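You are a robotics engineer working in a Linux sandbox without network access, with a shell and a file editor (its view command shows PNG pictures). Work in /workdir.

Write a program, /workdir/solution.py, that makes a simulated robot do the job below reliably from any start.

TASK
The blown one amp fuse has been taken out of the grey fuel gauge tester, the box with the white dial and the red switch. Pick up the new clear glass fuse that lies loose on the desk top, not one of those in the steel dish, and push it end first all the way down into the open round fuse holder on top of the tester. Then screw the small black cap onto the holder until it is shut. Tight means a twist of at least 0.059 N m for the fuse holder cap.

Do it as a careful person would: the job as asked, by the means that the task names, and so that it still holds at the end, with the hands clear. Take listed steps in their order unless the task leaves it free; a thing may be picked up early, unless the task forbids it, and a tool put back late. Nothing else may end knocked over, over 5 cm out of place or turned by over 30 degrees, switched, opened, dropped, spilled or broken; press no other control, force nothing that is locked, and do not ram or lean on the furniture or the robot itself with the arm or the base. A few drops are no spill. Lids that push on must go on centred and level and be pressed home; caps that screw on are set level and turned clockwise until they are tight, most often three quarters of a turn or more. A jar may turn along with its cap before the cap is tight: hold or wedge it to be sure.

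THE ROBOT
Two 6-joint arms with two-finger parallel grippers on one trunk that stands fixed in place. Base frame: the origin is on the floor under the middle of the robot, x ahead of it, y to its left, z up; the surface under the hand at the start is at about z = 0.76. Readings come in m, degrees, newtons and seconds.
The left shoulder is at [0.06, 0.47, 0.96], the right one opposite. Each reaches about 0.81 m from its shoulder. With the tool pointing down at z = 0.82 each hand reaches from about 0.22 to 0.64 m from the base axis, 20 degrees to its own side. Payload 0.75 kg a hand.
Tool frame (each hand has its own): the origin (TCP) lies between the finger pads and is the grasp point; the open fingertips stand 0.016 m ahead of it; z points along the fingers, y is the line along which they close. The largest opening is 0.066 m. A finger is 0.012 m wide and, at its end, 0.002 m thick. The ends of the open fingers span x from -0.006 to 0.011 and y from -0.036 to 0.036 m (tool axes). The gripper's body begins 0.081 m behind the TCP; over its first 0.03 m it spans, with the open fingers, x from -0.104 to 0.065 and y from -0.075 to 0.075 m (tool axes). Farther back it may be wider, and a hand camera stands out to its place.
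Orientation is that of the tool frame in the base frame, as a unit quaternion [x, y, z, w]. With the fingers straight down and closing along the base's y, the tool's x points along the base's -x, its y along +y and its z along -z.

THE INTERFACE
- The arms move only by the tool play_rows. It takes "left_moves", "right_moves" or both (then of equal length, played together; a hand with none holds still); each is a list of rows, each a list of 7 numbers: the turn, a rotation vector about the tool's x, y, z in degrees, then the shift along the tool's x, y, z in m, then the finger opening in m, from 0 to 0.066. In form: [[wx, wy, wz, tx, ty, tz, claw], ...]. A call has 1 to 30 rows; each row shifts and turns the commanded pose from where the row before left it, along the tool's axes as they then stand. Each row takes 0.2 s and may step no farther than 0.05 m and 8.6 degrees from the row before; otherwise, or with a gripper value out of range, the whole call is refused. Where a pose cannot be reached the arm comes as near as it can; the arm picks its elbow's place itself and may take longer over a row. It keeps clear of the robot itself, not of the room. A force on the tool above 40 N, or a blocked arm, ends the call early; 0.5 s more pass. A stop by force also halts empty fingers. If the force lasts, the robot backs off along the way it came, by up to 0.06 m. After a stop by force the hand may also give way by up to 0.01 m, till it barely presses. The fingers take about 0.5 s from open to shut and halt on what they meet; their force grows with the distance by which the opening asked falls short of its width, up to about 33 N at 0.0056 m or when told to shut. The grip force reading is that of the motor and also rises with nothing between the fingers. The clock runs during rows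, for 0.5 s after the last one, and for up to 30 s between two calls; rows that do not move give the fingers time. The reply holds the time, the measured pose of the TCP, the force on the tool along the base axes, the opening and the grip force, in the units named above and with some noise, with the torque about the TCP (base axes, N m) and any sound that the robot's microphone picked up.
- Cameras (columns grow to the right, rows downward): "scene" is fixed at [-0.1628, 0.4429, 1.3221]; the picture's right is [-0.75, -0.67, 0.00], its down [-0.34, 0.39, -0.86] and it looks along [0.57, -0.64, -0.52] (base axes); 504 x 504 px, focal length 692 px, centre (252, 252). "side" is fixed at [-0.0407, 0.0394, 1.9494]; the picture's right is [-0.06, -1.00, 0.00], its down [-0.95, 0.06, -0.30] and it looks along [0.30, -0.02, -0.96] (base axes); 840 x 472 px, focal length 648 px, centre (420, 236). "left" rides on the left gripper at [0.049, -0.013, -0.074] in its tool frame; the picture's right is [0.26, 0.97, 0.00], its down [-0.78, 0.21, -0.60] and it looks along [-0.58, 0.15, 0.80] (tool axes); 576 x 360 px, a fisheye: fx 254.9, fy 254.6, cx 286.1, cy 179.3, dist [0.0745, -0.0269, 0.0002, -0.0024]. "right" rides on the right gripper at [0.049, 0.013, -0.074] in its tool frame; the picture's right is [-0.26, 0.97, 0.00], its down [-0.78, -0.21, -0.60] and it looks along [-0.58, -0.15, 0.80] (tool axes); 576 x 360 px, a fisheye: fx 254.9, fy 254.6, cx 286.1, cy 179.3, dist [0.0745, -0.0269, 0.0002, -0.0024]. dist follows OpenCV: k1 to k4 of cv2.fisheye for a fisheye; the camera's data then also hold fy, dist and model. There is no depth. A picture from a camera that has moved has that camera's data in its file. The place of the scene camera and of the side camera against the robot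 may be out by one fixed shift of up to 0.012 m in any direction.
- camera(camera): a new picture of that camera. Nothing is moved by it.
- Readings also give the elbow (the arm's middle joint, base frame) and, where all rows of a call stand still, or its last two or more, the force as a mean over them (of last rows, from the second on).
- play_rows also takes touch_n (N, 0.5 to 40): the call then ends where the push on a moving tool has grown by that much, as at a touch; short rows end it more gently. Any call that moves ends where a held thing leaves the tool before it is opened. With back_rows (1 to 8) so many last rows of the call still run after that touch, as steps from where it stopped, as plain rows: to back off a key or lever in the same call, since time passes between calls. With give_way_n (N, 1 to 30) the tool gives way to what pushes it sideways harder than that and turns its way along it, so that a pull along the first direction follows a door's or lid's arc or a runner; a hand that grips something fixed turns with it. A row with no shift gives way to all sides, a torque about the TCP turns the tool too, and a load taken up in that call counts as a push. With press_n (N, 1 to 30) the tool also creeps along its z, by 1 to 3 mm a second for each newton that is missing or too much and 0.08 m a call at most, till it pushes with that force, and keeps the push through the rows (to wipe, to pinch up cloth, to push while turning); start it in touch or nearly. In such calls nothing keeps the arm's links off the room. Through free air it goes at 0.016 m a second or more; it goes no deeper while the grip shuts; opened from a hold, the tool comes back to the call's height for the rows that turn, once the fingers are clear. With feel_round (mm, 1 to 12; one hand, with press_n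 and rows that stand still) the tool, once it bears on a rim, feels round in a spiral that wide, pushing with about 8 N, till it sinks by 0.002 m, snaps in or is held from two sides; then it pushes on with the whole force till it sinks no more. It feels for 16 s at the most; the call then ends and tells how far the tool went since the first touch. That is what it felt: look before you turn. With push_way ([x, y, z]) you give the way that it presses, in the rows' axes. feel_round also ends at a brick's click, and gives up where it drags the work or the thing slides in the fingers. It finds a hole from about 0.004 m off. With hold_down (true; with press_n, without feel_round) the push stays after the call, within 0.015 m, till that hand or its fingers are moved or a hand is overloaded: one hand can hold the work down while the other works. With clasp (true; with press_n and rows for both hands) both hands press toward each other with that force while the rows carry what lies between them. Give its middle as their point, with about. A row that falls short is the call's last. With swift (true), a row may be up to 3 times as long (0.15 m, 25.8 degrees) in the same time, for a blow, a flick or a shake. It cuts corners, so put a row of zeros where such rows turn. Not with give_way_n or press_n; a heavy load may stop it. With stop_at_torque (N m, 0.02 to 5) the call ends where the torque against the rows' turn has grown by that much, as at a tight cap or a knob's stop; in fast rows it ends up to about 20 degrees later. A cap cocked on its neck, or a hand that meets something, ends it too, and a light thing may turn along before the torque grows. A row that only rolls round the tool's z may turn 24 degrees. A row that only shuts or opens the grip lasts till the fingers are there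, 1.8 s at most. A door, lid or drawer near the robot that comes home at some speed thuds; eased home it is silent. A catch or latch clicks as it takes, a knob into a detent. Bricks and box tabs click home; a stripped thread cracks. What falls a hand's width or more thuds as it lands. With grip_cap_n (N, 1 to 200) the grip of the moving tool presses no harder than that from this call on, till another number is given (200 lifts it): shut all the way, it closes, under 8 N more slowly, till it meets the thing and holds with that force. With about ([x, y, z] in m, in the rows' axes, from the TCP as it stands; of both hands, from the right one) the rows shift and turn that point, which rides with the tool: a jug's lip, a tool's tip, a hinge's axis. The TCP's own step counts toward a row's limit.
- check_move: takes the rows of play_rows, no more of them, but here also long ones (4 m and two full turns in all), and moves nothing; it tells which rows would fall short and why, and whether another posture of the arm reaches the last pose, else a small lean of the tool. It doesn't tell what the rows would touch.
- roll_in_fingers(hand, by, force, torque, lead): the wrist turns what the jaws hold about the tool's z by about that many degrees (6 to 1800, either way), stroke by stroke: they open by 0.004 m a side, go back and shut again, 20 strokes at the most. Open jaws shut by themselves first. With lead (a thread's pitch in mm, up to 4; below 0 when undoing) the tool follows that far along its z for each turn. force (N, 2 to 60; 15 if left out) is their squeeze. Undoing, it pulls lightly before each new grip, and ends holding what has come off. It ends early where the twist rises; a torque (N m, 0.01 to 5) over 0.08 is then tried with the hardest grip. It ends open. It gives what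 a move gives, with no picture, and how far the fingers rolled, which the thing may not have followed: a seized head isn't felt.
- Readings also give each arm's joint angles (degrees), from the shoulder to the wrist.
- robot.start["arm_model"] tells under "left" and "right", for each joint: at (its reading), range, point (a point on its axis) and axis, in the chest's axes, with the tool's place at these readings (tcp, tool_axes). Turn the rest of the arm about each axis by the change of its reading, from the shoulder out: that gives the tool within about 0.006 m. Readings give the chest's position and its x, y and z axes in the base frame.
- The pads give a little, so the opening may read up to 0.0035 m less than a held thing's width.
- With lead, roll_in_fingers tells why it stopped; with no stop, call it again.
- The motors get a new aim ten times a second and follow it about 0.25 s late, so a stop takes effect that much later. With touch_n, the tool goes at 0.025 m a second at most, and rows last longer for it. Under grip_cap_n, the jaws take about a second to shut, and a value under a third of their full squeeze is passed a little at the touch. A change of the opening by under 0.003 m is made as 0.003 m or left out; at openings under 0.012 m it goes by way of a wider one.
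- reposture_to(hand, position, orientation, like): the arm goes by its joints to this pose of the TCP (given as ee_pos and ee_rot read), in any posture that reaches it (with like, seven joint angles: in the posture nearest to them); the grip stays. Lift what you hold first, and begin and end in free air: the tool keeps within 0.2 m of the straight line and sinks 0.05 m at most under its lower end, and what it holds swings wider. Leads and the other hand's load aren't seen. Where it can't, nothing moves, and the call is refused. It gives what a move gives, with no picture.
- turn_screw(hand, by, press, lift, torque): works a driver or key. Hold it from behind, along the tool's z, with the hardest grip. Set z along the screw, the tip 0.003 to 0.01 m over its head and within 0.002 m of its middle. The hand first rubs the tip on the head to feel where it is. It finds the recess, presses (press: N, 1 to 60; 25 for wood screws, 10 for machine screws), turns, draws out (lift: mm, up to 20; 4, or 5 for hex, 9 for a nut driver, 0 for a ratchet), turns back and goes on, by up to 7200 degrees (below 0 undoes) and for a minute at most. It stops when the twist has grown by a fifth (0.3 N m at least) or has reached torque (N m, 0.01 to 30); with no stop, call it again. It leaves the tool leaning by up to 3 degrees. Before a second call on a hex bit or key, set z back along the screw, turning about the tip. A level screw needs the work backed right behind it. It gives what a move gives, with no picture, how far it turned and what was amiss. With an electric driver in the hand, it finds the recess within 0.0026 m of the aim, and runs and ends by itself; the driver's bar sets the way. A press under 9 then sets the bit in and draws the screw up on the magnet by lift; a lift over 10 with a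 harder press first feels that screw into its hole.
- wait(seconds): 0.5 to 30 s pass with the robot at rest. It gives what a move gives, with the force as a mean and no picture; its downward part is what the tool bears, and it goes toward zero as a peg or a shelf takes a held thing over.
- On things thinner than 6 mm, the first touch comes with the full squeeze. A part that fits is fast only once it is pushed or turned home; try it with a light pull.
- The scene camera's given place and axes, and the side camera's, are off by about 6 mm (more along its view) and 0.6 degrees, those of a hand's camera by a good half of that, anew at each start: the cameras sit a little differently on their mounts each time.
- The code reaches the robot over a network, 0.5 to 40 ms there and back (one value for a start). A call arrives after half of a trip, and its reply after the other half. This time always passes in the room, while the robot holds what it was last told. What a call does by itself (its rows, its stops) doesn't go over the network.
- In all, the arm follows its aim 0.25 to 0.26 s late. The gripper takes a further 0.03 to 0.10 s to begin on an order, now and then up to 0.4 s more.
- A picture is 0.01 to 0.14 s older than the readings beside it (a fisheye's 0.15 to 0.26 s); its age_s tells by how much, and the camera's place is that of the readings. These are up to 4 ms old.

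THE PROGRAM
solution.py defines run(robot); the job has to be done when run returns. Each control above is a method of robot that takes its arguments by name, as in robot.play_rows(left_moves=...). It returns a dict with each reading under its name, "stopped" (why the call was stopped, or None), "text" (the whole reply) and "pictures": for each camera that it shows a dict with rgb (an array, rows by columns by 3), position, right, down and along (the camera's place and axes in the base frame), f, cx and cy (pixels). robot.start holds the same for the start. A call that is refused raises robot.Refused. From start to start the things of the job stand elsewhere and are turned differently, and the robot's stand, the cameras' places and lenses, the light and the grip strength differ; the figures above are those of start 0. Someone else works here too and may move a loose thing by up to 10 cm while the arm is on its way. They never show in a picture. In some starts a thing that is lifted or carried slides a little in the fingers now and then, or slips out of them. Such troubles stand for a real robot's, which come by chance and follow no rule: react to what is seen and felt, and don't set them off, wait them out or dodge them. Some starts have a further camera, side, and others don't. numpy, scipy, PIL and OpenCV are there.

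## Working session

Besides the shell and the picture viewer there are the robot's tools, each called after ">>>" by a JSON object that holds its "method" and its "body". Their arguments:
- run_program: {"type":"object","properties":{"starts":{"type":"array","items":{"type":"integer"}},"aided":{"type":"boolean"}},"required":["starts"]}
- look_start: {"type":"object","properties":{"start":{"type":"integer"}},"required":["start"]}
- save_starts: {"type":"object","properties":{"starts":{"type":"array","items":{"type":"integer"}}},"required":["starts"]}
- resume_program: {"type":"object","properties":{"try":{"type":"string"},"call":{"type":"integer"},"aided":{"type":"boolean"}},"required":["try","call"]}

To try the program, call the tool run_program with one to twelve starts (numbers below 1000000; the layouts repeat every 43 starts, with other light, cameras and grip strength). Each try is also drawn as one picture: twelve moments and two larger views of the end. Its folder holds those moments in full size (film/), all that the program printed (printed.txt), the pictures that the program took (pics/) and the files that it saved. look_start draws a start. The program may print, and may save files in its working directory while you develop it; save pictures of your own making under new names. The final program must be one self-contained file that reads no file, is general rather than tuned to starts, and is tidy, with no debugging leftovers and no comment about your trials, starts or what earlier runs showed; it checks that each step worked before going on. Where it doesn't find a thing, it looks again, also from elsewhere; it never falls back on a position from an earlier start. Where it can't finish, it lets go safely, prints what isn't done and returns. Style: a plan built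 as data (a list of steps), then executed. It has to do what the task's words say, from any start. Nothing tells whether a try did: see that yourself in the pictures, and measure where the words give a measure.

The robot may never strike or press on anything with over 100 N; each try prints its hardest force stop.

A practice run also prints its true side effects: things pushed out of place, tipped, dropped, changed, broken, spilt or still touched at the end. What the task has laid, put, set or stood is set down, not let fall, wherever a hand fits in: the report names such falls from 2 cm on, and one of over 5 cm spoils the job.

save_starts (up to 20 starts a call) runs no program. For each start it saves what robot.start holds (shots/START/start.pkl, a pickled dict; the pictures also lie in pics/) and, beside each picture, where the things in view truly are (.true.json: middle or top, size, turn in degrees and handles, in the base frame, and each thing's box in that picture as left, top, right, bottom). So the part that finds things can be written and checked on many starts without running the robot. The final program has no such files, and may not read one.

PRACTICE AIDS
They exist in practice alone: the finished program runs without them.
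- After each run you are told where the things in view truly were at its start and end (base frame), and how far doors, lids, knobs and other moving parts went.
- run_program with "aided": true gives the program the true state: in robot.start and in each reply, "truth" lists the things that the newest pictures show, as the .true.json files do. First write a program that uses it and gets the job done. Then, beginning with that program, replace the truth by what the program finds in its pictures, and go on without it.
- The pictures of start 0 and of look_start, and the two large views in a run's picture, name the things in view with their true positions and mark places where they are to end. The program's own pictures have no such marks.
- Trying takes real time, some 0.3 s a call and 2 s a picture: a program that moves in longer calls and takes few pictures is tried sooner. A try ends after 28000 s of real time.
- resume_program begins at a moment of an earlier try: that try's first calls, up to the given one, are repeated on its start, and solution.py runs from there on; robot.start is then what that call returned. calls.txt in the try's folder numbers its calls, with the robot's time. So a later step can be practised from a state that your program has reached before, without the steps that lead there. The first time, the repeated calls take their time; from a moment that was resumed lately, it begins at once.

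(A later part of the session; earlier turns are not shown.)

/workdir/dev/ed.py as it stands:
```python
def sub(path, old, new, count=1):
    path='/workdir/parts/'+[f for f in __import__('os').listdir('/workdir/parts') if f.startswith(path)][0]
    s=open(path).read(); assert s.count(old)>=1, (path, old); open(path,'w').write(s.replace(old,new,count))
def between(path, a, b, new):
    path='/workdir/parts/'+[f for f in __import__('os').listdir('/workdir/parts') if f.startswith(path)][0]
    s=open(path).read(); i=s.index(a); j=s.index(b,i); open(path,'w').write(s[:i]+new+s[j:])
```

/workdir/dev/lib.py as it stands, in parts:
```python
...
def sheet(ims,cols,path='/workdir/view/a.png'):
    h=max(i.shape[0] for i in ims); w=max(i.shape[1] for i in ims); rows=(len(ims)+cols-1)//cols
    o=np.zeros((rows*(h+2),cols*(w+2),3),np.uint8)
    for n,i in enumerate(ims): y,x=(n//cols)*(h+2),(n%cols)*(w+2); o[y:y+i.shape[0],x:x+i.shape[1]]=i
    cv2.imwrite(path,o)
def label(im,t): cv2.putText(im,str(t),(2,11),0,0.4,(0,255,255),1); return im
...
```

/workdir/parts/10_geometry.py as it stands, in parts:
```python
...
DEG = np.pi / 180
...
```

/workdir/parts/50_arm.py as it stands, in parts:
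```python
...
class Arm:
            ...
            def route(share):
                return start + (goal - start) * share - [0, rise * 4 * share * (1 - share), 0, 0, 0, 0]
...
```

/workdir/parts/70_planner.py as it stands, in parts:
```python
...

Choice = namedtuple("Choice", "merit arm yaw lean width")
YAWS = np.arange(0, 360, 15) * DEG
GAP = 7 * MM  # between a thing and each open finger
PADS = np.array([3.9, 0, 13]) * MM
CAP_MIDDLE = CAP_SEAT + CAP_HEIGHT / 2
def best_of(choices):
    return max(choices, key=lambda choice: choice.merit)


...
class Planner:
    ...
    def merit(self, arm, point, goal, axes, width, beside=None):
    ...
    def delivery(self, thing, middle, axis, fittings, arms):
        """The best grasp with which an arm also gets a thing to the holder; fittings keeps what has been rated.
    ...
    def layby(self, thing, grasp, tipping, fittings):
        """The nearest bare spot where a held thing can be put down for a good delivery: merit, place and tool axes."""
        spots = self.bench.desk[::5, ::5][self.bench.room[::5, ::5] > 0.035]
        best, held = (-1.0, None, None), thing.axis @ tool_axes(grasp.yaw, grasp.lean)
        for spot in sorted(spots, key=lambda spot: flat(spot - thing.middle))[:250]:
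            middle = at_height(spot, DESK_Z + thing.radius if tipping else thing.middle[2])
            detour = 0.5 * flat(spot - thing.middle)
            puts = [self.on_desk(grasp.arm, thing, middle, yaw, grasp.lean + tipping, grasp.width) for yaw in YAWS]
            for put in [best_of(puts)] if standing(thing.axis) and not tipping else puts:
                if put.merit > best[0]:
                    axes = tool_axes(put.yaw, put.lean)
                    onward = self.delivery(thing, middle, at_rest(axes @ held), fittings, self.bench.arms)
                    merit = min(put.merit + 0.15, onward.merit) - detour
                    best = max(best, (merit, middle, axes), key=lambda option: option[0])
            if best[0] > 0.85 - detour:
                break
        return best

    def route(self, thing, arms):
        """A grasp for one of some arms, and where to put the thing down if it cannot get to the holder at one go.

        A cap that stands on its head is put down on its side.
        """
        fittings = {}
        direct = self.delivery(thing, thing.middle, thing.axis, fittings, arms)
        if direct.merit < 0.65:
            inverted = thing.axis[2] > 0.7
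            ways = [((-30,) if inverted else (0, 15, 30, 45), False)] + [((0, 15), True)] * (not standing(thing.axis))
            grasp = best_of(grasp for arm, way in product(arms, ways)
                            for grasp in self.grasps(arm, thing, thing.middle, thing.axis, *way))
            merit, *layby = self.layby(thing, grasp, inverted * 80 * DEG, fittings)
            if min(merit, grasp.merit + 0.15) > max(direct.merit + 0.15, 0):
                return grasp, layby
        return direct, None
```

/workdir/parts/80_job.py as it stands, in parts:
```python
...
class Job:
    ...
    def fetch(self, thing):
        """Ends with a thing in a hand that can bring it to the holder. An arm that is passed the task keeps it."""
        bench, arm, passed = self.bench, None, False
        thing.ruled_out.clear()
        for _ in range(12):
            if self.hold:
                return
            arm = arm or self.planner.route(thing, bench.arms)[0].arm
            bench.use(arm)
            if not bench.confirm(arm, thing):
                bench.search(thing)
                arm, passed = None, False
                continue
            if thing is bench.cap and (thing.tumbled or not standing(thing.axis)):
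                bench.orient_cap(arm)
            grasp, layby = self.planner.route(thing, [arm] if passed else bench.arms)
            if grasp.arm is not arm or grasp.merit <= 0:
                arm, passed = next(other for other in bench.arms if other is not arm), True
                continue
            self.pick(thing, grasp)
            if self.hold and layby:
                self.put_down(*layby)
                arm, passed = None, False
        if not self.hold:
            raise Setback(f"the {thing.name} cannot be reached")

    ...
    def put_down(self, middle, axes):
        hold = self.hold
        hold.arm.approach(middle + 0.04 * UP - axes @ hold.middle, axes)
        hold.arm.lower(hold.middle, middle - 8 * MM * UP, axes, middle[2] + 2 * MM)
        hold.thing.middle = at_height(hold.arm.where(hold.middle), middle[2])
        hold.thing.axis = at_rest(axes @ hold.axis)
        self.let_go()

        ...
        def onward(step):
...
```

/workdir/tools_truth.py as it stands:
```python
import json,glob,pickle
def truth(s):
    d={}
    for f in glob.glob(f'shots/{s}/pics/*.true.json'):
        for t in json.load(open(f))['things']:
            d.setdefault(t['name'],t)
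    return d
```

```bash
cd /workdir && ls runs/038_start137 && ls runs/038_start137/pics | grep png | tr '\n' ' ' && cat runs/038_start137/printed.txt && cat dev/lib.py && head -50 runs/038_start137/calls.txt
```

```text
calls.txt
film
film.png
pics
printed.txt
solution.py
000_left.png 000_right.png 000_scene.png 000_side.png 004_scene.png 005_side.png 009_right.png 012_right.png 016_right.png 019_right.png 023_right.png 026_right.png 030_right.png 034_right.png 037_right.png 040_right.png 044_right.png 047_right.png 051_right.png 054_right.png 061_right.png 127_left.png 131_left.png 134_left.png 138_left.png 141_left.png 145_left.png 148_left.png 153_left.png 156_left.png 160_left.png 163_left.png 166_left.png 170_left.png 173_left.png 176_left.png 181_right.png 184_right.png 188_right.png 192_right.png 253_left.png 256_left.png 260_left.png 265_right.png 268_right.png 271_right.png 276_right.png 337_left.png 340_left.png 344_left.png 349_right.png 352_right.png 355_right.png 360_right.png 418_left.png 421_left.png 426_left.png 430_right.png 433_right.png 436_right.png 441_right.png 499_left.png 502_left.png 506_left.png 510_right.png 513_right.png 517_right.png 521_right.png 578_left.png 581_left.png 586_left.png 590_right.png 593_right.png 596_right.png 600_left.png 604_left.png 608_left.png 612_left.png 671_left.png 675_left.png 680_left.png 708_left.png 716_left.png 748_left.png 752_left.png 792_left.png 796_right.png 799_right.png 802_right.png 806_right.png 830_right.png 838_right.png 862_right.png 866_right.png 904_left.png 909_left.png 916_left.png 920_left.png trouble, trying to put the fuse into the holder: the fuse cannot be reached
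the cap is tight: after 180 degrees the twist has risen by 0.16 N m
import pickle,time,glob,sys,json
exec(''.join(open(f).read() for f in sorted(glob.glob('/workdir/parts/[1-8]*.py'))))
np.set_printoptions(precision=2,suppress=True,linewidth=170)
sys.path.insert(0,'/workdir')
from tools_truth import truth
def start(s): return pickle.load(open(f'/workdir/shots/{s}/start.pkl','rb'))
def show(im,k=1,g=1.0):
    im=np.asarray(im,np.float32)
    if im.ndim==2: im=np.dstack([im]*3)
    im=(255*(np.clip(im,0,255)/255)**g).astype(np.uint8)[...,::-1]
    return np.ascontiguousarray(cv2.resize(im,None,fx=k,fy=k,interpolation=cv2.INTER_CUBIC) if k!=1 else im)
def sheet(ims,cols,path='/workdir/view/a.png'):
    h=max(i.shape[0] for i in ims); w=max(i.shape[1] for i in ims); rows=(len(ims)+cols-1)//cols
    o=np.zeros((rows*(h+2),cols*(w+2),3),np.uint8)
    for n,i in enumerate(ims): y,x=(n//cols)*(h+2),(n%cols)*(w+2); o[y:y+i.shape[0],x:x+i.shape[1]]=i
    cv2.imwrite(path,o)
def label(im,t): cv2.putText(im,str(t),(2,11),0,0.4,(0,255,255),1); return im
class FakeRobot:
    def __init__(s,start): s.start=start
def load(run):
    D=pickle.load(open(glob.glob(f'/workdir/runs/{run}*/log.pkl')[0],'rb')); fr=FakeRobot(D['start']); A={h:Arm(fr,h) for h in HANDS}; V=[]
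    for e in D['log']:
        if e['call']=='camera':
            c=e['kw']['camera']; v=View(e['rep']['pictures'][c]); v.n=e['n']; v.cam=c; v.who=e['who']; v.truth={t['name']:t for t in e['rep'].get('truth',[])}
            if c in HANDS:
                a=A[c]; a.joints,a.aim,a.faults,a.mount,a.opening=e['arms'][c]
                v.position,v.axes=a.camera(a.joints,a.faults); v.tool=a.pose(); v.opening=a.opening; v.joints=a.joints; v.faults=a.faults
                for finger in fingers(FINGER,a.opening): v.hide(finger@v.tool[1].T+v.tool[0],2)
            V.append(v)
    return D,V,A
def crop(v,pt,w=50,h=45,k=4,g=0.6,draw=()):
    c=np.round(v.pixels(pt)).astype(int); im=show(np.pad(v.rgb,((200,200),(200,200),(0,0)))[np.clip(c[1],0,v.rgb.shape[0])-h+200:,np.clip(c[0],0,v.rgb.shape[1])-w+200:][:2*h,:2*w],k,g)
    for P,col in draw: cv2.polylines(im,[((v.outline(P)-c+[w,h]+.5)*k*16).astype(np.int32)],True,col,1,cv2.LINE_AA,4)
    return label(im,v.n)
1 2.9 s play_rows
2 5.8 s play_rows
3 5.8 s camera
4 5.8 s camera
5 18.6 s play_rows
6 19.6 s wait
7 19.6 s camera
8 21.3 s play_rows
9 22.3 s wait
10 22.3 s camera
11 25.8 s play_rows
12 26.8 s wait
13 26.8 s camera
14 28.0 s play_rows
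15 29.0 s wait
16 29.1 s camera
17 30.7 s play_rows
18 31.7 s wait
19 31.7 s camera
20 33.6 s play_rows
21 34.6 s wait
22 34.6 s camera
23 41.4 s play_rows
24 42.4 s wait
25 42.4 s camera
26 45.6 s play_rows
27 46.7 s wait
28 46.7 s camera
29 48.2 s play_rows
30 49.2 s wait
31 49.2 s camera
32 50.5 s play_rows
33 51.5 s wait
34 51.5 s camera
35 53.3 s play_rows
36 54.3 s wait
37 54.3 s camera
38 56.2 s play_rows
39 57.2 s wait
40 57.2 s camera
41 59.1 s play_rows
42 60.1 s wait
43 60.1 s camera
44 61.5 s play_rows
45 62.5 s wait
46 62.5 s camera
47 72.7 s play_rows
48 75.4 s play_rows
49 76.9 s play_rows
50 77.9 s wait
```

```bash
cd /workdir && cat parts/60_bench.py && cat dev/y5.py
```

```text
# ---------------------------------------------------------------- what is where

class Thing:
    """The fuse or the cap. Its axis points to the end that meets the holder; face is the radius of the other end."""

    def __init__(self, name, length, radius, face, spot, measure):
        self.name, self.length, self.radius, self.face = name, length, radius, face
        self.spot, self.measure = spot, measure
        self.middle = self.axis = None
        self.ruled_out, self.misses, self.tumbled = [], [], False

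    def shows_in(self, view):
        """Whether a picture shows the cap's body, or the fuse's metal ends, where they are thought to be."""
        length = FUSE_END if self.name == "fuse" else self.length
        bodies = [cylinder(self.middle + side * self.axis * (self.length - length) / 2, self.axis, self.radius, length)
                  for side in (1, -1)]
        return settle(lambda x: np.mean([view.contrast(body + np.r_[x, 0]) for body in bodies]), 4 * MM, MM)[0] > 0.38


class Bench:
    """Finds and measures the tester, the fuse and the cap."""

    # the tester's body, dial, switch, socket and battery: x and y from the holder and height over the panel, in mm
    BLOCKS = np.array([((-125, -24, -99), (23, 60, 0)), ((-121, -12, -99), (-58, 50, 5)), ((-52, -7, -99), (-30, 7, 9)),
                       ((-22, 29, -99), (8, 51, 20)), ((-111, 59, -99), (-83, 83, 10))]) * MM
    # front and top of the platform that carries the arms, with the margin that the robot itself keeps
    PLATFORM = np.array([0.18, 0.85])
    MAP_STEP = 4 * MM

    def __init__(self, robot):
        self.robot, self.panel = robot, Panel()
        self.arms = [Arm(robot, hand) for hand in HANDS]
        self.fuse = Thing("fuse", FUSE_LENGTH, FUSE_RADIUS, FUSE_FACE, spot_fuses, measure_fuse)
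        self.cap = Thing("cap", CAP_HEIGHT, CAP_RADIUS, CAP_FACE, spot_caps, measure_cap)
        self.views = [View(picture) for picture in robot.start["pictures"].values()]
        self.middle = np.mean([arm.model.shoulder for arm in self.arms], 0) + [0.33, 0, 0]
        self.desk = level_grid(at_height(self.middle, DESK_Z), 0.45, 0.45, self.MAP_STEP)
        self.room = np.zeros(self.desk.shape[:2])
        self.holder = self.yaw = self.working = None
        self.calibrated, self.missing = [], False

    def panel_middle(self):
        return self.holder + about_z(self.yaw) @ Panel.MIDDLE

    def distance(self, points):
        """From the tester and the robot's own platform to the nearest of some points."""
        points = points[points[:, 2] <= max(points[:, 2].min(), SAFE_Z)]
        local = ((points - self.holder) @ about_z(self.yaw))[:, None]
        gaps = np.maximum(np.maximum(self.BLOCKS[:, 0] - local, local - self.BLOCKS[:, 1]), 0)
        return min(np.linalg.norm(gaps, axis=-1).min(), flat(np.maximum(points[:, ::2] - self.PLATFORM, 0)).min())

    def room_at(self, point):
        """How far the desk is known to be bare round a point."""
        column, row = np.clip((point - self.desk[0, 0])[:2] / self.MAP_STEP, 0, len(self.room) - 1).round().astype(int)
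        return self.room[row, column]

    def map_desk(self, views):
        self.room = np.max([self.room] + [bare_wood(view, self.desk, self.MAP_STEP) for view in views], 0)

    def overview(self):
        """Pictures of the fixed cameras with the arms out of their way. If something is missing, the hands look too."""
        views = []
        for arm in self.arms:
            arm.park()
        for arm in self.arms if self.missing else ():
            for x, y in product((-0.05, 0.08), (0.02, 0.2)):
                place = self.middle + [x, np.copysign(y, arm.model.shoulder[1]), 0]
                views += self.views_of(arm, at_height(place, DESK_Z), 1)
            arm.park()
        self.missing = False
        fixed = [name for name in self.robot.start["pictures"] if name not in HANDS]
        return views + [View(self.robot.camera(camera=name)["pictures"][name]) for name in fixed]

    def find_tester(self, views):
        score, holder, yaw = max((self.panel.search(view, self.middle, 0.45, np.arange(0, 360, 8) * DEG, 3 * MM)
                                  for view in views), key=lambda found: found[0])
        if score < 0.2:
            self.missing = True
            raise Setback("the tester is not to be seen")
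        self.holder, self.yaw = holder, yaw

    def plausible(self, thing, place):
        """Whether a place lies beside the tester, within reach of an arm, and has not been looked at in vain."""
        return (self.distance(place[None]) > 0 and flat(place - self.holder) < 0.45
                and any(flat(place - arm.model.shoulder) < 0.7 for arm in self.arms)
                and all(flat(place - other) > 0.025 for other in thing.ruled_out))

    def guess(self, thing, views):
        """Takes the place on which the pictures agree best for that of a thing."""
        clues = [clue for view in views for clue in thing.spot(view, self.middle, 0.38, 1.6 * MM)
                 if self.plausible(thing, clue[1])]
        if not clues:
            self.missing = True
            raise Setback(f"the {thing.name} is not to be seen")
        _, thing.middle, thing.axis = max(clues, key=lambda clue: 0.01 * clue[0] + sum(
            score ** 2 for score, middle, _ in clues if flat(middle - clue[1]) < 0.03))

    def vantage_points(self, arm, target):
        """Postures at a safe height from which a hand's camera sees a point over the fingertips."""
        eye, postures = arm.mount[0], []
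        sight = np.array([22, 0, 16]) * MM - eye
        for yaw, lean in product(np.arange(0, 360, 15) * DEG, np.array([0, 22, -22, 45, -45]) * DEG):
            axes = tool_axes(yaw, lean)
            ray = axes @ sight / -(axes @ sight)[2]
            height = max(SAFE_Z + arm.load - hand_skin(-axes @ eye, axes, WIDE_OPEN)[:, 2].min() - target[2],
                         0.15 / np.linalg.norm(ray))
            joints = arm.posture(target - height * ray - axes @ eye, axes)
            if arm.ease(joints) > 5 * DEG and joints[2] > 42 * DEG and abs(joints[3]) < 70 * DEG and flat(ray) < 1.3:
                postures.append(joints)
        return postures

    def views_of(self, arm, target, most=3):
        """Pictures of a point from different sides, the steepest first, each taken only when it is asked for."""
        options = sorted(self.vantage_points(arm, target), key=lambda q: flat(arm.camera(q, arm.faults)[0] - target)
                         + 0.02 * abs(q[3]) + 0.01 * np.abs(q - arm.aim).max())
        for _ in range(most):
            if options:
                arm.travel(options[0])
                view = arm.look()
                options = [q for q in options if flat(arm.camera(q, arm.faults)[0] - view.position) > 0.05]
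                yield view

    def see_panel(self, view, least, reach, swing):
        """The marks of the panel that a picture shows, and their pixels."""
        yaws = self.yaw + np.arange(-swing, swing + 1, 3) * DEG
        guesses = [(self.holder, self.yaw), self.panel.search(view, self.panel_middle(), reach, yaws, 1.5 * MM)[1:]]
        matches = [self.panel.follow(view, holder, yaw, 0.01)[2:] for holder, yaw in guesses if yaw is not None]
        points, pixels = max(matches, key=lambda found: len(found[0]))
        return (points, pixels) if len(points) >= least else None

    def track(self, view, least=3, reach=0.02, swing=12):
        """Corrects the tester's place by a picture of a calibrated hand, and tells whether that showed it."""
        def errors(x):
            return (view.pixels(found[0] @ about_z(self.yaw + x[3]).T + self.holder + x[:3]) - found[1]) / 0.3

        found = self.see_panel(view, least, reach, swing)
        if found:
            x = fit(errors, np.array([0.1, 0.1, 0.5 * MM, 0.5]))
            self.holder, self.yaw = self.holder + x[:3], self.yaw + x[3]
        return bool(found)

    def sight_tester(self, arm):
        """Measures the tester from above, wherever it may have been moved."""
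        if not any(self.track(view, 5, 0.12, 45) for view in self.views_of(arm, self.panel_middle())):
            self.find_tester(self.overview())
            if not any(self.track(view, 5, 0.05) for view in self.views_of(arm, self.panel_middle())):
                raise Setback("the tester is not where it was")

    def use(self, arm):
        """Gives an arm the bench to itself, calibrated. Each arm has its own measure of where things are."""
        if arm is self.working and arm in self.calibrated:
            return
        if self.working not in (None, arm):
            self.working.park()
        self.working, before, views = arm, self.holder, []
        if arm in self.calibrated:
            self.sight_tester(arm)
        else:
            views = self.calibrate(arm)
        shift = at_height(self.holder - before, 0) * (flat(self.holder - before) < 0.05)
        self.desk = self.desk + shift
        for thing in (self.fuse, self.cap):
            thing.middle = thing.middle + shift
        self.map_desk(views)

    def calibrate(self, arm):
        """Fits the arm's faults and the tester's place to pictures of the panel from many postures; returns these."""
        options, route = self.vantage_points(arm, self.panel_middle()), [arm.aim]
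        weights = np.array([3, 3, 3, 1.5, 1.5, 1])
        for _ in range(12 * bool(options)):
            route.append(max(options, key=lambda q: min(np.linalg.norm(weights * (q - other)) for other in route)))
        route, shots, misfits = route[1:], [], []
        while route and len(shots) + len(route) >= 7:
            arm.travel(route.pop(int(np.argmin([np.abs(q - arm.aim).max() for q in route]))))
            view = arm.look()
            found = self.see_panel(view, 5, 0.04 if shots else 0.07, 15)
            if found:
                shots.append((view, arm.joints, *found))
                misfits = self.adjust(arm, shots)
        while len(shots) >= 7 and max(misfits) > 1:
            shots.pop(np.argmax(misfits))
            misfits = self.adjust(arm, shots)
        if len(shots) < 7:
            arm.faults, self.missing = 0 * arm.faults, True
            self.find_tester(self.overview())
            raise Setback(f"the {arm.hand} arm could not be calibrated")
        self.calibrated.append(arm)
        return [shot[0] for shot in shots]

    def adjust(self, arm, shots):
        """Fits faults and tester to the pictures so far; returns each picture's misfit in pixels."""
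        def errors(x):
            for view, joints, points, pixels in shots:
                view.position, view.axes = arm.camera(joints, x[4:])
                yield view.pixels(points @ about_z(self.yaw + x[3]).T + holder + x[:3]) - pixels

        holder = at_height(self.holder, PANEL_Z)
        spread, start = np.r_[0.02, 0.02, MM, 0.1, arm.SPREAD], np.r_[np.zeros(4), arm.faults]
        x = fit(lambda x: np.concatenate(list(errors(x))) / 0.5, spread, start)
        misfits = [flat(error).mean() for error in errors(x)]
        self.holder, self.yaw, arm.faults = holder + x[:3], self.yaw + x[3], x[4:]
        return misfits

    def confirm(self, arm, thing):
        """Measures a thing from close above. Glare hides it from some places; it is there if two pictures agree."""
        sightings = []
        for view in self.views_of(arm, thing.middle, 8):
            found = thing.measure(view, thing.middle, 0.045)
            if found:
                for middle, axis in sightings:
                    if flat(middle - found[0]) < 4 * MM and abs(axis @ found[1]) > 0.97:
                        thing.middle, thing.axis = middle, axis
                        return True
                sightings.append(found)
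        return False

    def orient_cap(self, arm):
        """Finds which end of the cap is open, by a slanting look at one of them."""
        cap, way = self.cap, heading(bearing(self.cap.axis))
        arm.travel(max(self.vantage_points(arm, cap.middle), default=arm.aim,
                       key=lambda q: abs((arm.camera(q, arm.faults)[0] - cap.middle) @ way)))
        view = arm.look()
        facing = cap.axis * np.sign((view.position - cap.middle) @ cap.axis)
        cap.axis = facing if hollow(view, cap.middle + facing * CAP_HEIGHT / 2, facing) else -facing

    def search(self, thing):
        """Looks afresh for a thing that is not where it was thought to be, from other places each time."""
        thing.ruled_out.append(thing.middle)
        tries = len(thing.ruled_out)
        places = [thing.ruled_out[0] + 0.07 * min(tries, 2) * heading(angle * DEG + tries) for angle in (0, 120, 240)]
        views = [view for place in places for view in self.views_of(self.working, place, 1)]
        self.missing |= tries % 3 == 0
        self.guess(thing, views + self.overview())


exec(open('dev/lib.py').read())
for s in (range(30) if len(sys.argv)<2 else map(int,sys.argv[1:])):
    S=start(s); j=Job(FakeRobot(S)); b=j.bench; fixed=[v for v in b.views if v.fisheye is None]; b.map_desk(fixed); T=truth(s)
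    b.holder=at_height(T['tester fuse holder']['top'],PANEL_Z); b.yaw=T['tester fuse holder']['yaw']*DEG
    b.fuse.middle=np.array(T['one amp fuse']['centre']); b.fuse.axis=heading((T['one amp fuse']['yaw']+90)*DEG); b.cap.middle=np.array(T['fuse holder cap']['centre']); b.cap.axis=-UP
    out=f'{s:2d}'
    for th in (b.fuse,b.cap):
        t=time.time(); g,l=j.planner.route(th,*[b.arms]*(j.planner.route.__code__.co_argcount>2)); out+=f' | {g.arm.hand[0]} m{g.merit:.2f} y{g.yaw/DEG:4.0f} l{g.lean/DEG:3.0f}'
        if l:
            ax=at_rest(l[1]@(th.axis@tool_axes(g.yaw,g.lean)))
            d=j.planner.delivery(th,l[0],ax,{},*[b.arms]*(j.planner.delivery.__code__.co_argcount>5)); out+=f' ->({l[0][0]:.2f},{l[0][1]:.2f}) {d.arm.hand[0]} m{d.merit:.2f} y{d.yaw/DEG:4.0f}'
        out+=f' {time.time()-t:.0f}s'
    u=j.planner.upright(); print(out,f'| up {u.arm.hand[0]} m{u.merit:.2f} l{u.lean/DEG:.0f}',flush=True)
```

```bash
cd /workdir && cat > /tmp/s.py <<'E'
exec(open('dev/lib.py').read())
names="047_right 061_right 127_left 170_left 176_left 181_right 192_right 253_left 265_right 276_right 337_left 349_right 418_left 430_right 499_left 510_right 578_left 590_right 600_left 612_left".split()
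ims=[label(cv2.resize(cv2.imread(f'runs/038_start137/pics/{n}.png'),None,fx=0.62,fy=0.62,interpolation=cv2.INTER_AREA),n) for n in names]
sheet(ims,4)
E
python3 /tmp/s.py
```

```text
(no output)
```

View /workdir/view/a.png

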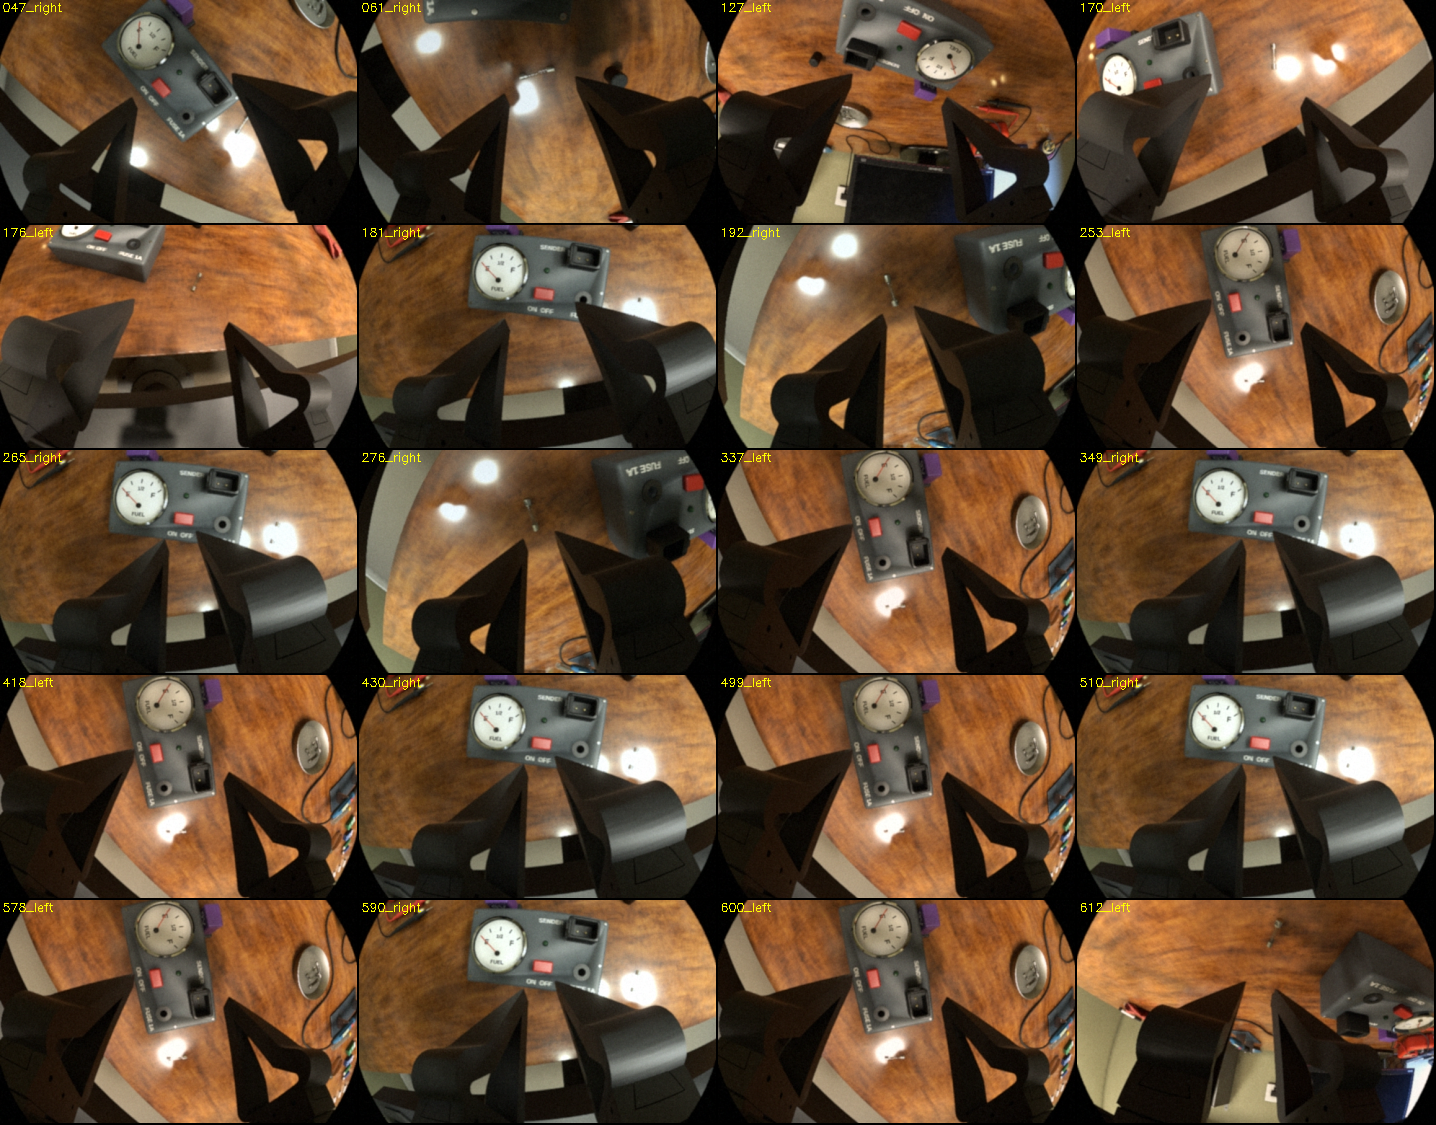

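```bash
cd /workdir && cat > /tmp/e.py <<'E'
exec(open('dev/ed.py').read())
sub('70','''Choice = namedtuple("Choice", "merit arm yaw lean width")
''','''Choice = namedtuple("Choice", "merit arm yaw lean width")
Layby = namedtuple("Layby", "merit middle axes next_arm")
GOOD_MERIT = 0.65
''')
sub('70','''for a good delivery: merit, place and tool axes."""''','''for a good delivery."""''')
sub('70','''best, held = (-1.0, None, None),''','''best, held = Layby(-1.0, None, None, None),''')
sub('70','''if put.merit > best[0]:''','''if put.merit > best.merit:''')
sub('70','''best = max(best, (merit, middle, axes), key=lambda option: option[0])''','''best = best_of([best, Layby(merit, middle, axes, onward.arm)])''')
sub('70','''if best[0] > 0.85 - detour:''','''if best.merit > 0.85 - detour:''')
sub('70','''    def route(self, thing, arms):
        """A grasp for one of some arms, and where to put the thing down if it cannot get to the holder at one go.
''','''    def route(self, thing, arms, enough):
        """A grasp for one of some arms, and where to put the thing down if a direct delivery has not enough merit.
''')
sub('70','''if direct.merit < 0.65:''','''if direct.merit < enough:''')
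sub('70','''            merit, *layby = self.layby(thing, grasp, inverted * 80 * DEG, fittings)
            if min(merit, grasp.merit + 0.15) >''','''            layby = self.layby(thing, grasp, inverted * 80 * DEG, fittings)
            if min(layby.merit, grasp.merit + 0.15) >''')
sub('80','''        """Ends with a thing in a hand that can bring it to the holder. An arm that is passed the task keeps it."""
        bench, arm, passed = self.bench, None, False
''','''        """Ends with a thing in a hand that can bring it to the holder.

        An arm that is passed the task keeps it, and after each putting down a poorer grasp will do.
        """
        bench, arm, passed, enough = self.bench, None, False, GOOD_MERIT
''')
sub('80','''self.planner.route(thing, bench.arms)[0].arm''','''self.planner.route(thing, bench.arms, enough)[0].arm''')
sub('80','''[arm] if passed else bench.arms)''','''[arm] if passed else bench.arms, enough)''')
sub('80','''                self.put_down(*layby)
                arm, passed = None, False
''','''                self.put_down(layby.middle, layby.axes)
                arm, passed, enough = layby.next_arm, True, 0.6 * enough
''')
E
python3 /tmp/e.py && cat dev/build.sh && cat dev/logger.py && python3 - <<'E'
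import re
s=open('/workdir/dev/y5.py').read()
s=s.replace("j.planner.route(th,*[b.arms]*(j.planner.route.__code__.co_argcount>2))","j.planner.route(th,b.arms,0.65)").replace("l[1]@","l.axes@").replace("th,l[0],ax","th,l.middle,ax").replace("l[0][0]","l.middle[0]").replace("l[0][1]","l.middle[1]")
open('/workdir/dev/y5.py','w').write(s)
E
python3 dev/y5.py
```

```text
#!/bin/sh
# build.sh experiment.py : parts + experiment + logger
cd /workdir; cat parts/[1-8]*.py "$1" dev/logger.py > solution.py; python3 -m py_compile solution.py


# ---- dev harness
import pickle, time, sys, traceback
np.set_printoptions(precision=4, suppress=True, linewidth=170)
LOG=[]; ARMS={}; BENCH=[]
class Logger:
    def __init__(s, robot): s.r=robot; s.start=robot.start; s.Refused=robot.Refused; s.n=globals().get('RES',{}).get('n',0)
    def __getattr__(s, name):
        def call(**kw):
            rep=getattr(s.r,name)(**kw); s.n+=1
            f=sys._getframe(1); names=[]
            while f and len(names)<7: names.append(f.f_code.co_name); f=f.f_back
            LOG.append(dict(n=s.n,call=name,kw=kw,rep=rep,who=names,arms={h:(a.joints.copy(),a.aim.copy(),a.faults.copy(),a.mount,a.opening) for h,a in ARMS.items()},extra={k:np.copy(getattr(BENCH[0],k)) for k in ('holder','yaw')} if BENCH else None))
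            return rep
        return call
_init=Arm.__init__
def _init2(s,robot,hand): _init(s,robot,hand); ARMS[hand]=s
Arm.__init__=_init2
_binit=Bench.__init__
def _binit2(s,*a): _binit(s,*a); BENCH.append(s)
Bench.__init__=_binit2
def note(tag,**kw): LOG.append(dict(n=-1,call='note',tag=tag,**kw))
_run=run
def run(robot):
    lg=Logger(robot)
    try: _run(lg)
    except Exception: traceback.print_exc(file=sys.stdout)
    finally: pickle.dump(dict(start=lg.start,log=LOG),open('log.pkl','wb'))
def _wrap(cls,name,after):
    old=getattr(cls,name)
    def new(s,*a,**k):
        r=old(s,*a,**k); after(s,r,*a,**k); return r
    new.__name__=name; setattr(cls,name,new)
_line=[]
def _say(t): print(t,end='; ',flush=True)
_wrap(Job,'pick',lambda s,r,t,g:_say(f"pick {t.name} {g.arm.hand[0]} m{g.merit:.2f} y{g.yaw/DEG:.0f} l{g.lean/DEG:.0f}"+('' if s.hold else ' UNSEEN')))
_wrap(Job,'put_down',lambda s,r,m,a:_say(f"put {m[0]:.2f},{m[1]:.2f}"))
_wrap(Job,'press',lambda s,r,a,p,h,f,m:_say(f"press {r/MM:.1f}"))
_wrap(Job,'sight_fuse',lambda s,r,*a:r or _say('FUSE UNSEEN'))
_wrap(Hold,'remeasure',lambda s,r,v:_say('try'+(f' slid {s.slid/MM:.1f}' if s.slid else '')))
_wrap(Bench,'search',lambda s,r,t:_say('SEARCH '+t.name))
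_wrap(Bench,'calibrate',lambda s,r,a:len(r)<10 and _say(f'cal {len(r)}'))
_wrap(Bench,'confirm',lambda s,r,a,t:_say(f"conf {a.hand[0]} {int(r)} {t.middle[0]:.3f},{t.middle[1]:.3f}"))
 0 | r m1.00 y 270 l  0 ->(0.34,-0.11) l m0.57 y 330 8s | r m0.88 y  60 l 15 0s | up l m1.00 l0
 1 | r m0.66 y   0 l 45 0s | r m0.88 y  60 l 15 ->(0.30,-0.03) l m0.89 y 300 3s | up l m1.00 l0
 2 | r m0.87 y   0 l 45 0s | r m0.89 y  30 l 15 0s | up l m1.00 l0
 3 | r m0.87 y   0 l 45 0s | r m0.72 y  90 l 30 0s | up l m1.00 l0
 4 | r m0.70 y   0 l 45 0s | r m0.89 y  30 l 15 0s | up l m1.00 l0
 5 | r m0.78 y   0 l 45 0s | r m0.72 y  90 l 30 0s | up l m0.83 l0
 6 | r m0.57 y   0 l 45 7s | r m0.97 y   0 l  0 0s | up l m1.00 l0
 7 | r m0.80 y   0 l 45 0s | r m0.72 y  90 l 30 0s | up l m0.82 l0
 8 | r m1.00 y 270 l  0 ->(0.34,-0.07) l m0.77 y 330 4s | r m0.88 y  60 l 15 0s | up l m1.00 l0
 9 | r m0.63 y   0 l 45 7s | r m0.89 y  30 l 15 ->(0.32,-0.03) l m0.83 y 270 6s | up l m1.00 l0
10 | r m0.87 y  90 l 15 ->(0.44,-0.09) r m0.73 y 105 3s | r m0.54 y   0 l 30 3s | up l m1.00 l0
11 | r m1.00 y  90 l  0 ->(0.38,-0.13) r m0.88 y 105 0s | r m0.89 y  30 l 15 0s | up l m1.00 l0
12 | r m0.81 y   0 l 45 0s | r m0.72 y  90 l 30 0s | up l m0.99 l0
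13 | r m0.67 y   0 l 45 0s | r m0.83 y   0 l 15 0s | up l m1.00 l0
14 | r m0.58 y   0 l 45 5s | r m0.88 y  60 l 15 ->(0.28,-0.05) l m0.89 y 300 2s | up l m1.00 l0
15 | r m0.80 y   0 l 45 0s | r m0.88 y  60 l 15 0s | up l m0.99 l0
16 | r m0.87 y   0 l 45 0s | r m0.89 y  30 l 15 0s | up r m0.31 l12
17 | r m0.87 y   0 l 45 0s | r m0.89 y  30 l 15 0s | up l m1.00 l0
18 | r m0.67 y   0 l 45 0s | r m0.83 y   0 l 15 0s | up l m1.00 l0
19 | r m0.85 y   0 l 45 0s | r m0.72 y   0 l 30 0s | up l m1.00 l0
20 | r m0.73 y   0 l 45 0s | r m0.87 y  30 l 15 0s | up l m1.00 l0
21 | r m0.61 y  90 l 15 ->(0.36,-0.01) l m0.88 y -15 0s | r m0.64 y  60 l 30 ->(0.38,0.01) l m0.89 y 300 1s | up l m1.00 l0
22 | r m0.61 y  90 l 15 ->(0.34,-0.03) l m0.83 y -15 1s | r m0.64 y  60 l 30 3s | up l m0.74 l0
23 | r m1.00 y 180 l  0 ->(0.34,-0.01) l m0.88 y -15 3s | r m0.89 y  30 l 15 ->(0.34,-0.01) l m0.89 y 300 3s | up l m1.00 l0
24 | r m0.86 y   0 l 45 0s | r m0.72 y  90 l 30 0s | up l m1.00 l0
25 | r m0.87 y   0 l 45 0s | r m0.72 y  90 l 30 0s | up l m1.00 l0
26 | l m0.91 y 315 l  0 ->(0.36,0.23) l m0.93 y  75 0s | l m0.87 y 210 l 15 0s | up l m0.62 l0
27 | r m1.00 y 270 l  0 ->(0.28,-0.07) l m0.87 y 255 1s | r m0.88 y  60 l 15 ->(0.36,-0.01) l m0.88 y 300 1s | up l m1.00 l0
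28 | r m1.00 y   0 l  0 ->(0.28,-0.07) l m0.87 y 255 4s | r m1.00 y   0 l  0 ->(0.32,-0.03) l m0.89 y 300 5s | up l m1.00 l0
29 | r m0.73 y   0 l 45 0s | r m0.73 y 120 l 30 0s | up l m0.77 l0
```

```bash
cd /workdir && dev/build.sh /dev/null && echo ok
```

```text
ok
```

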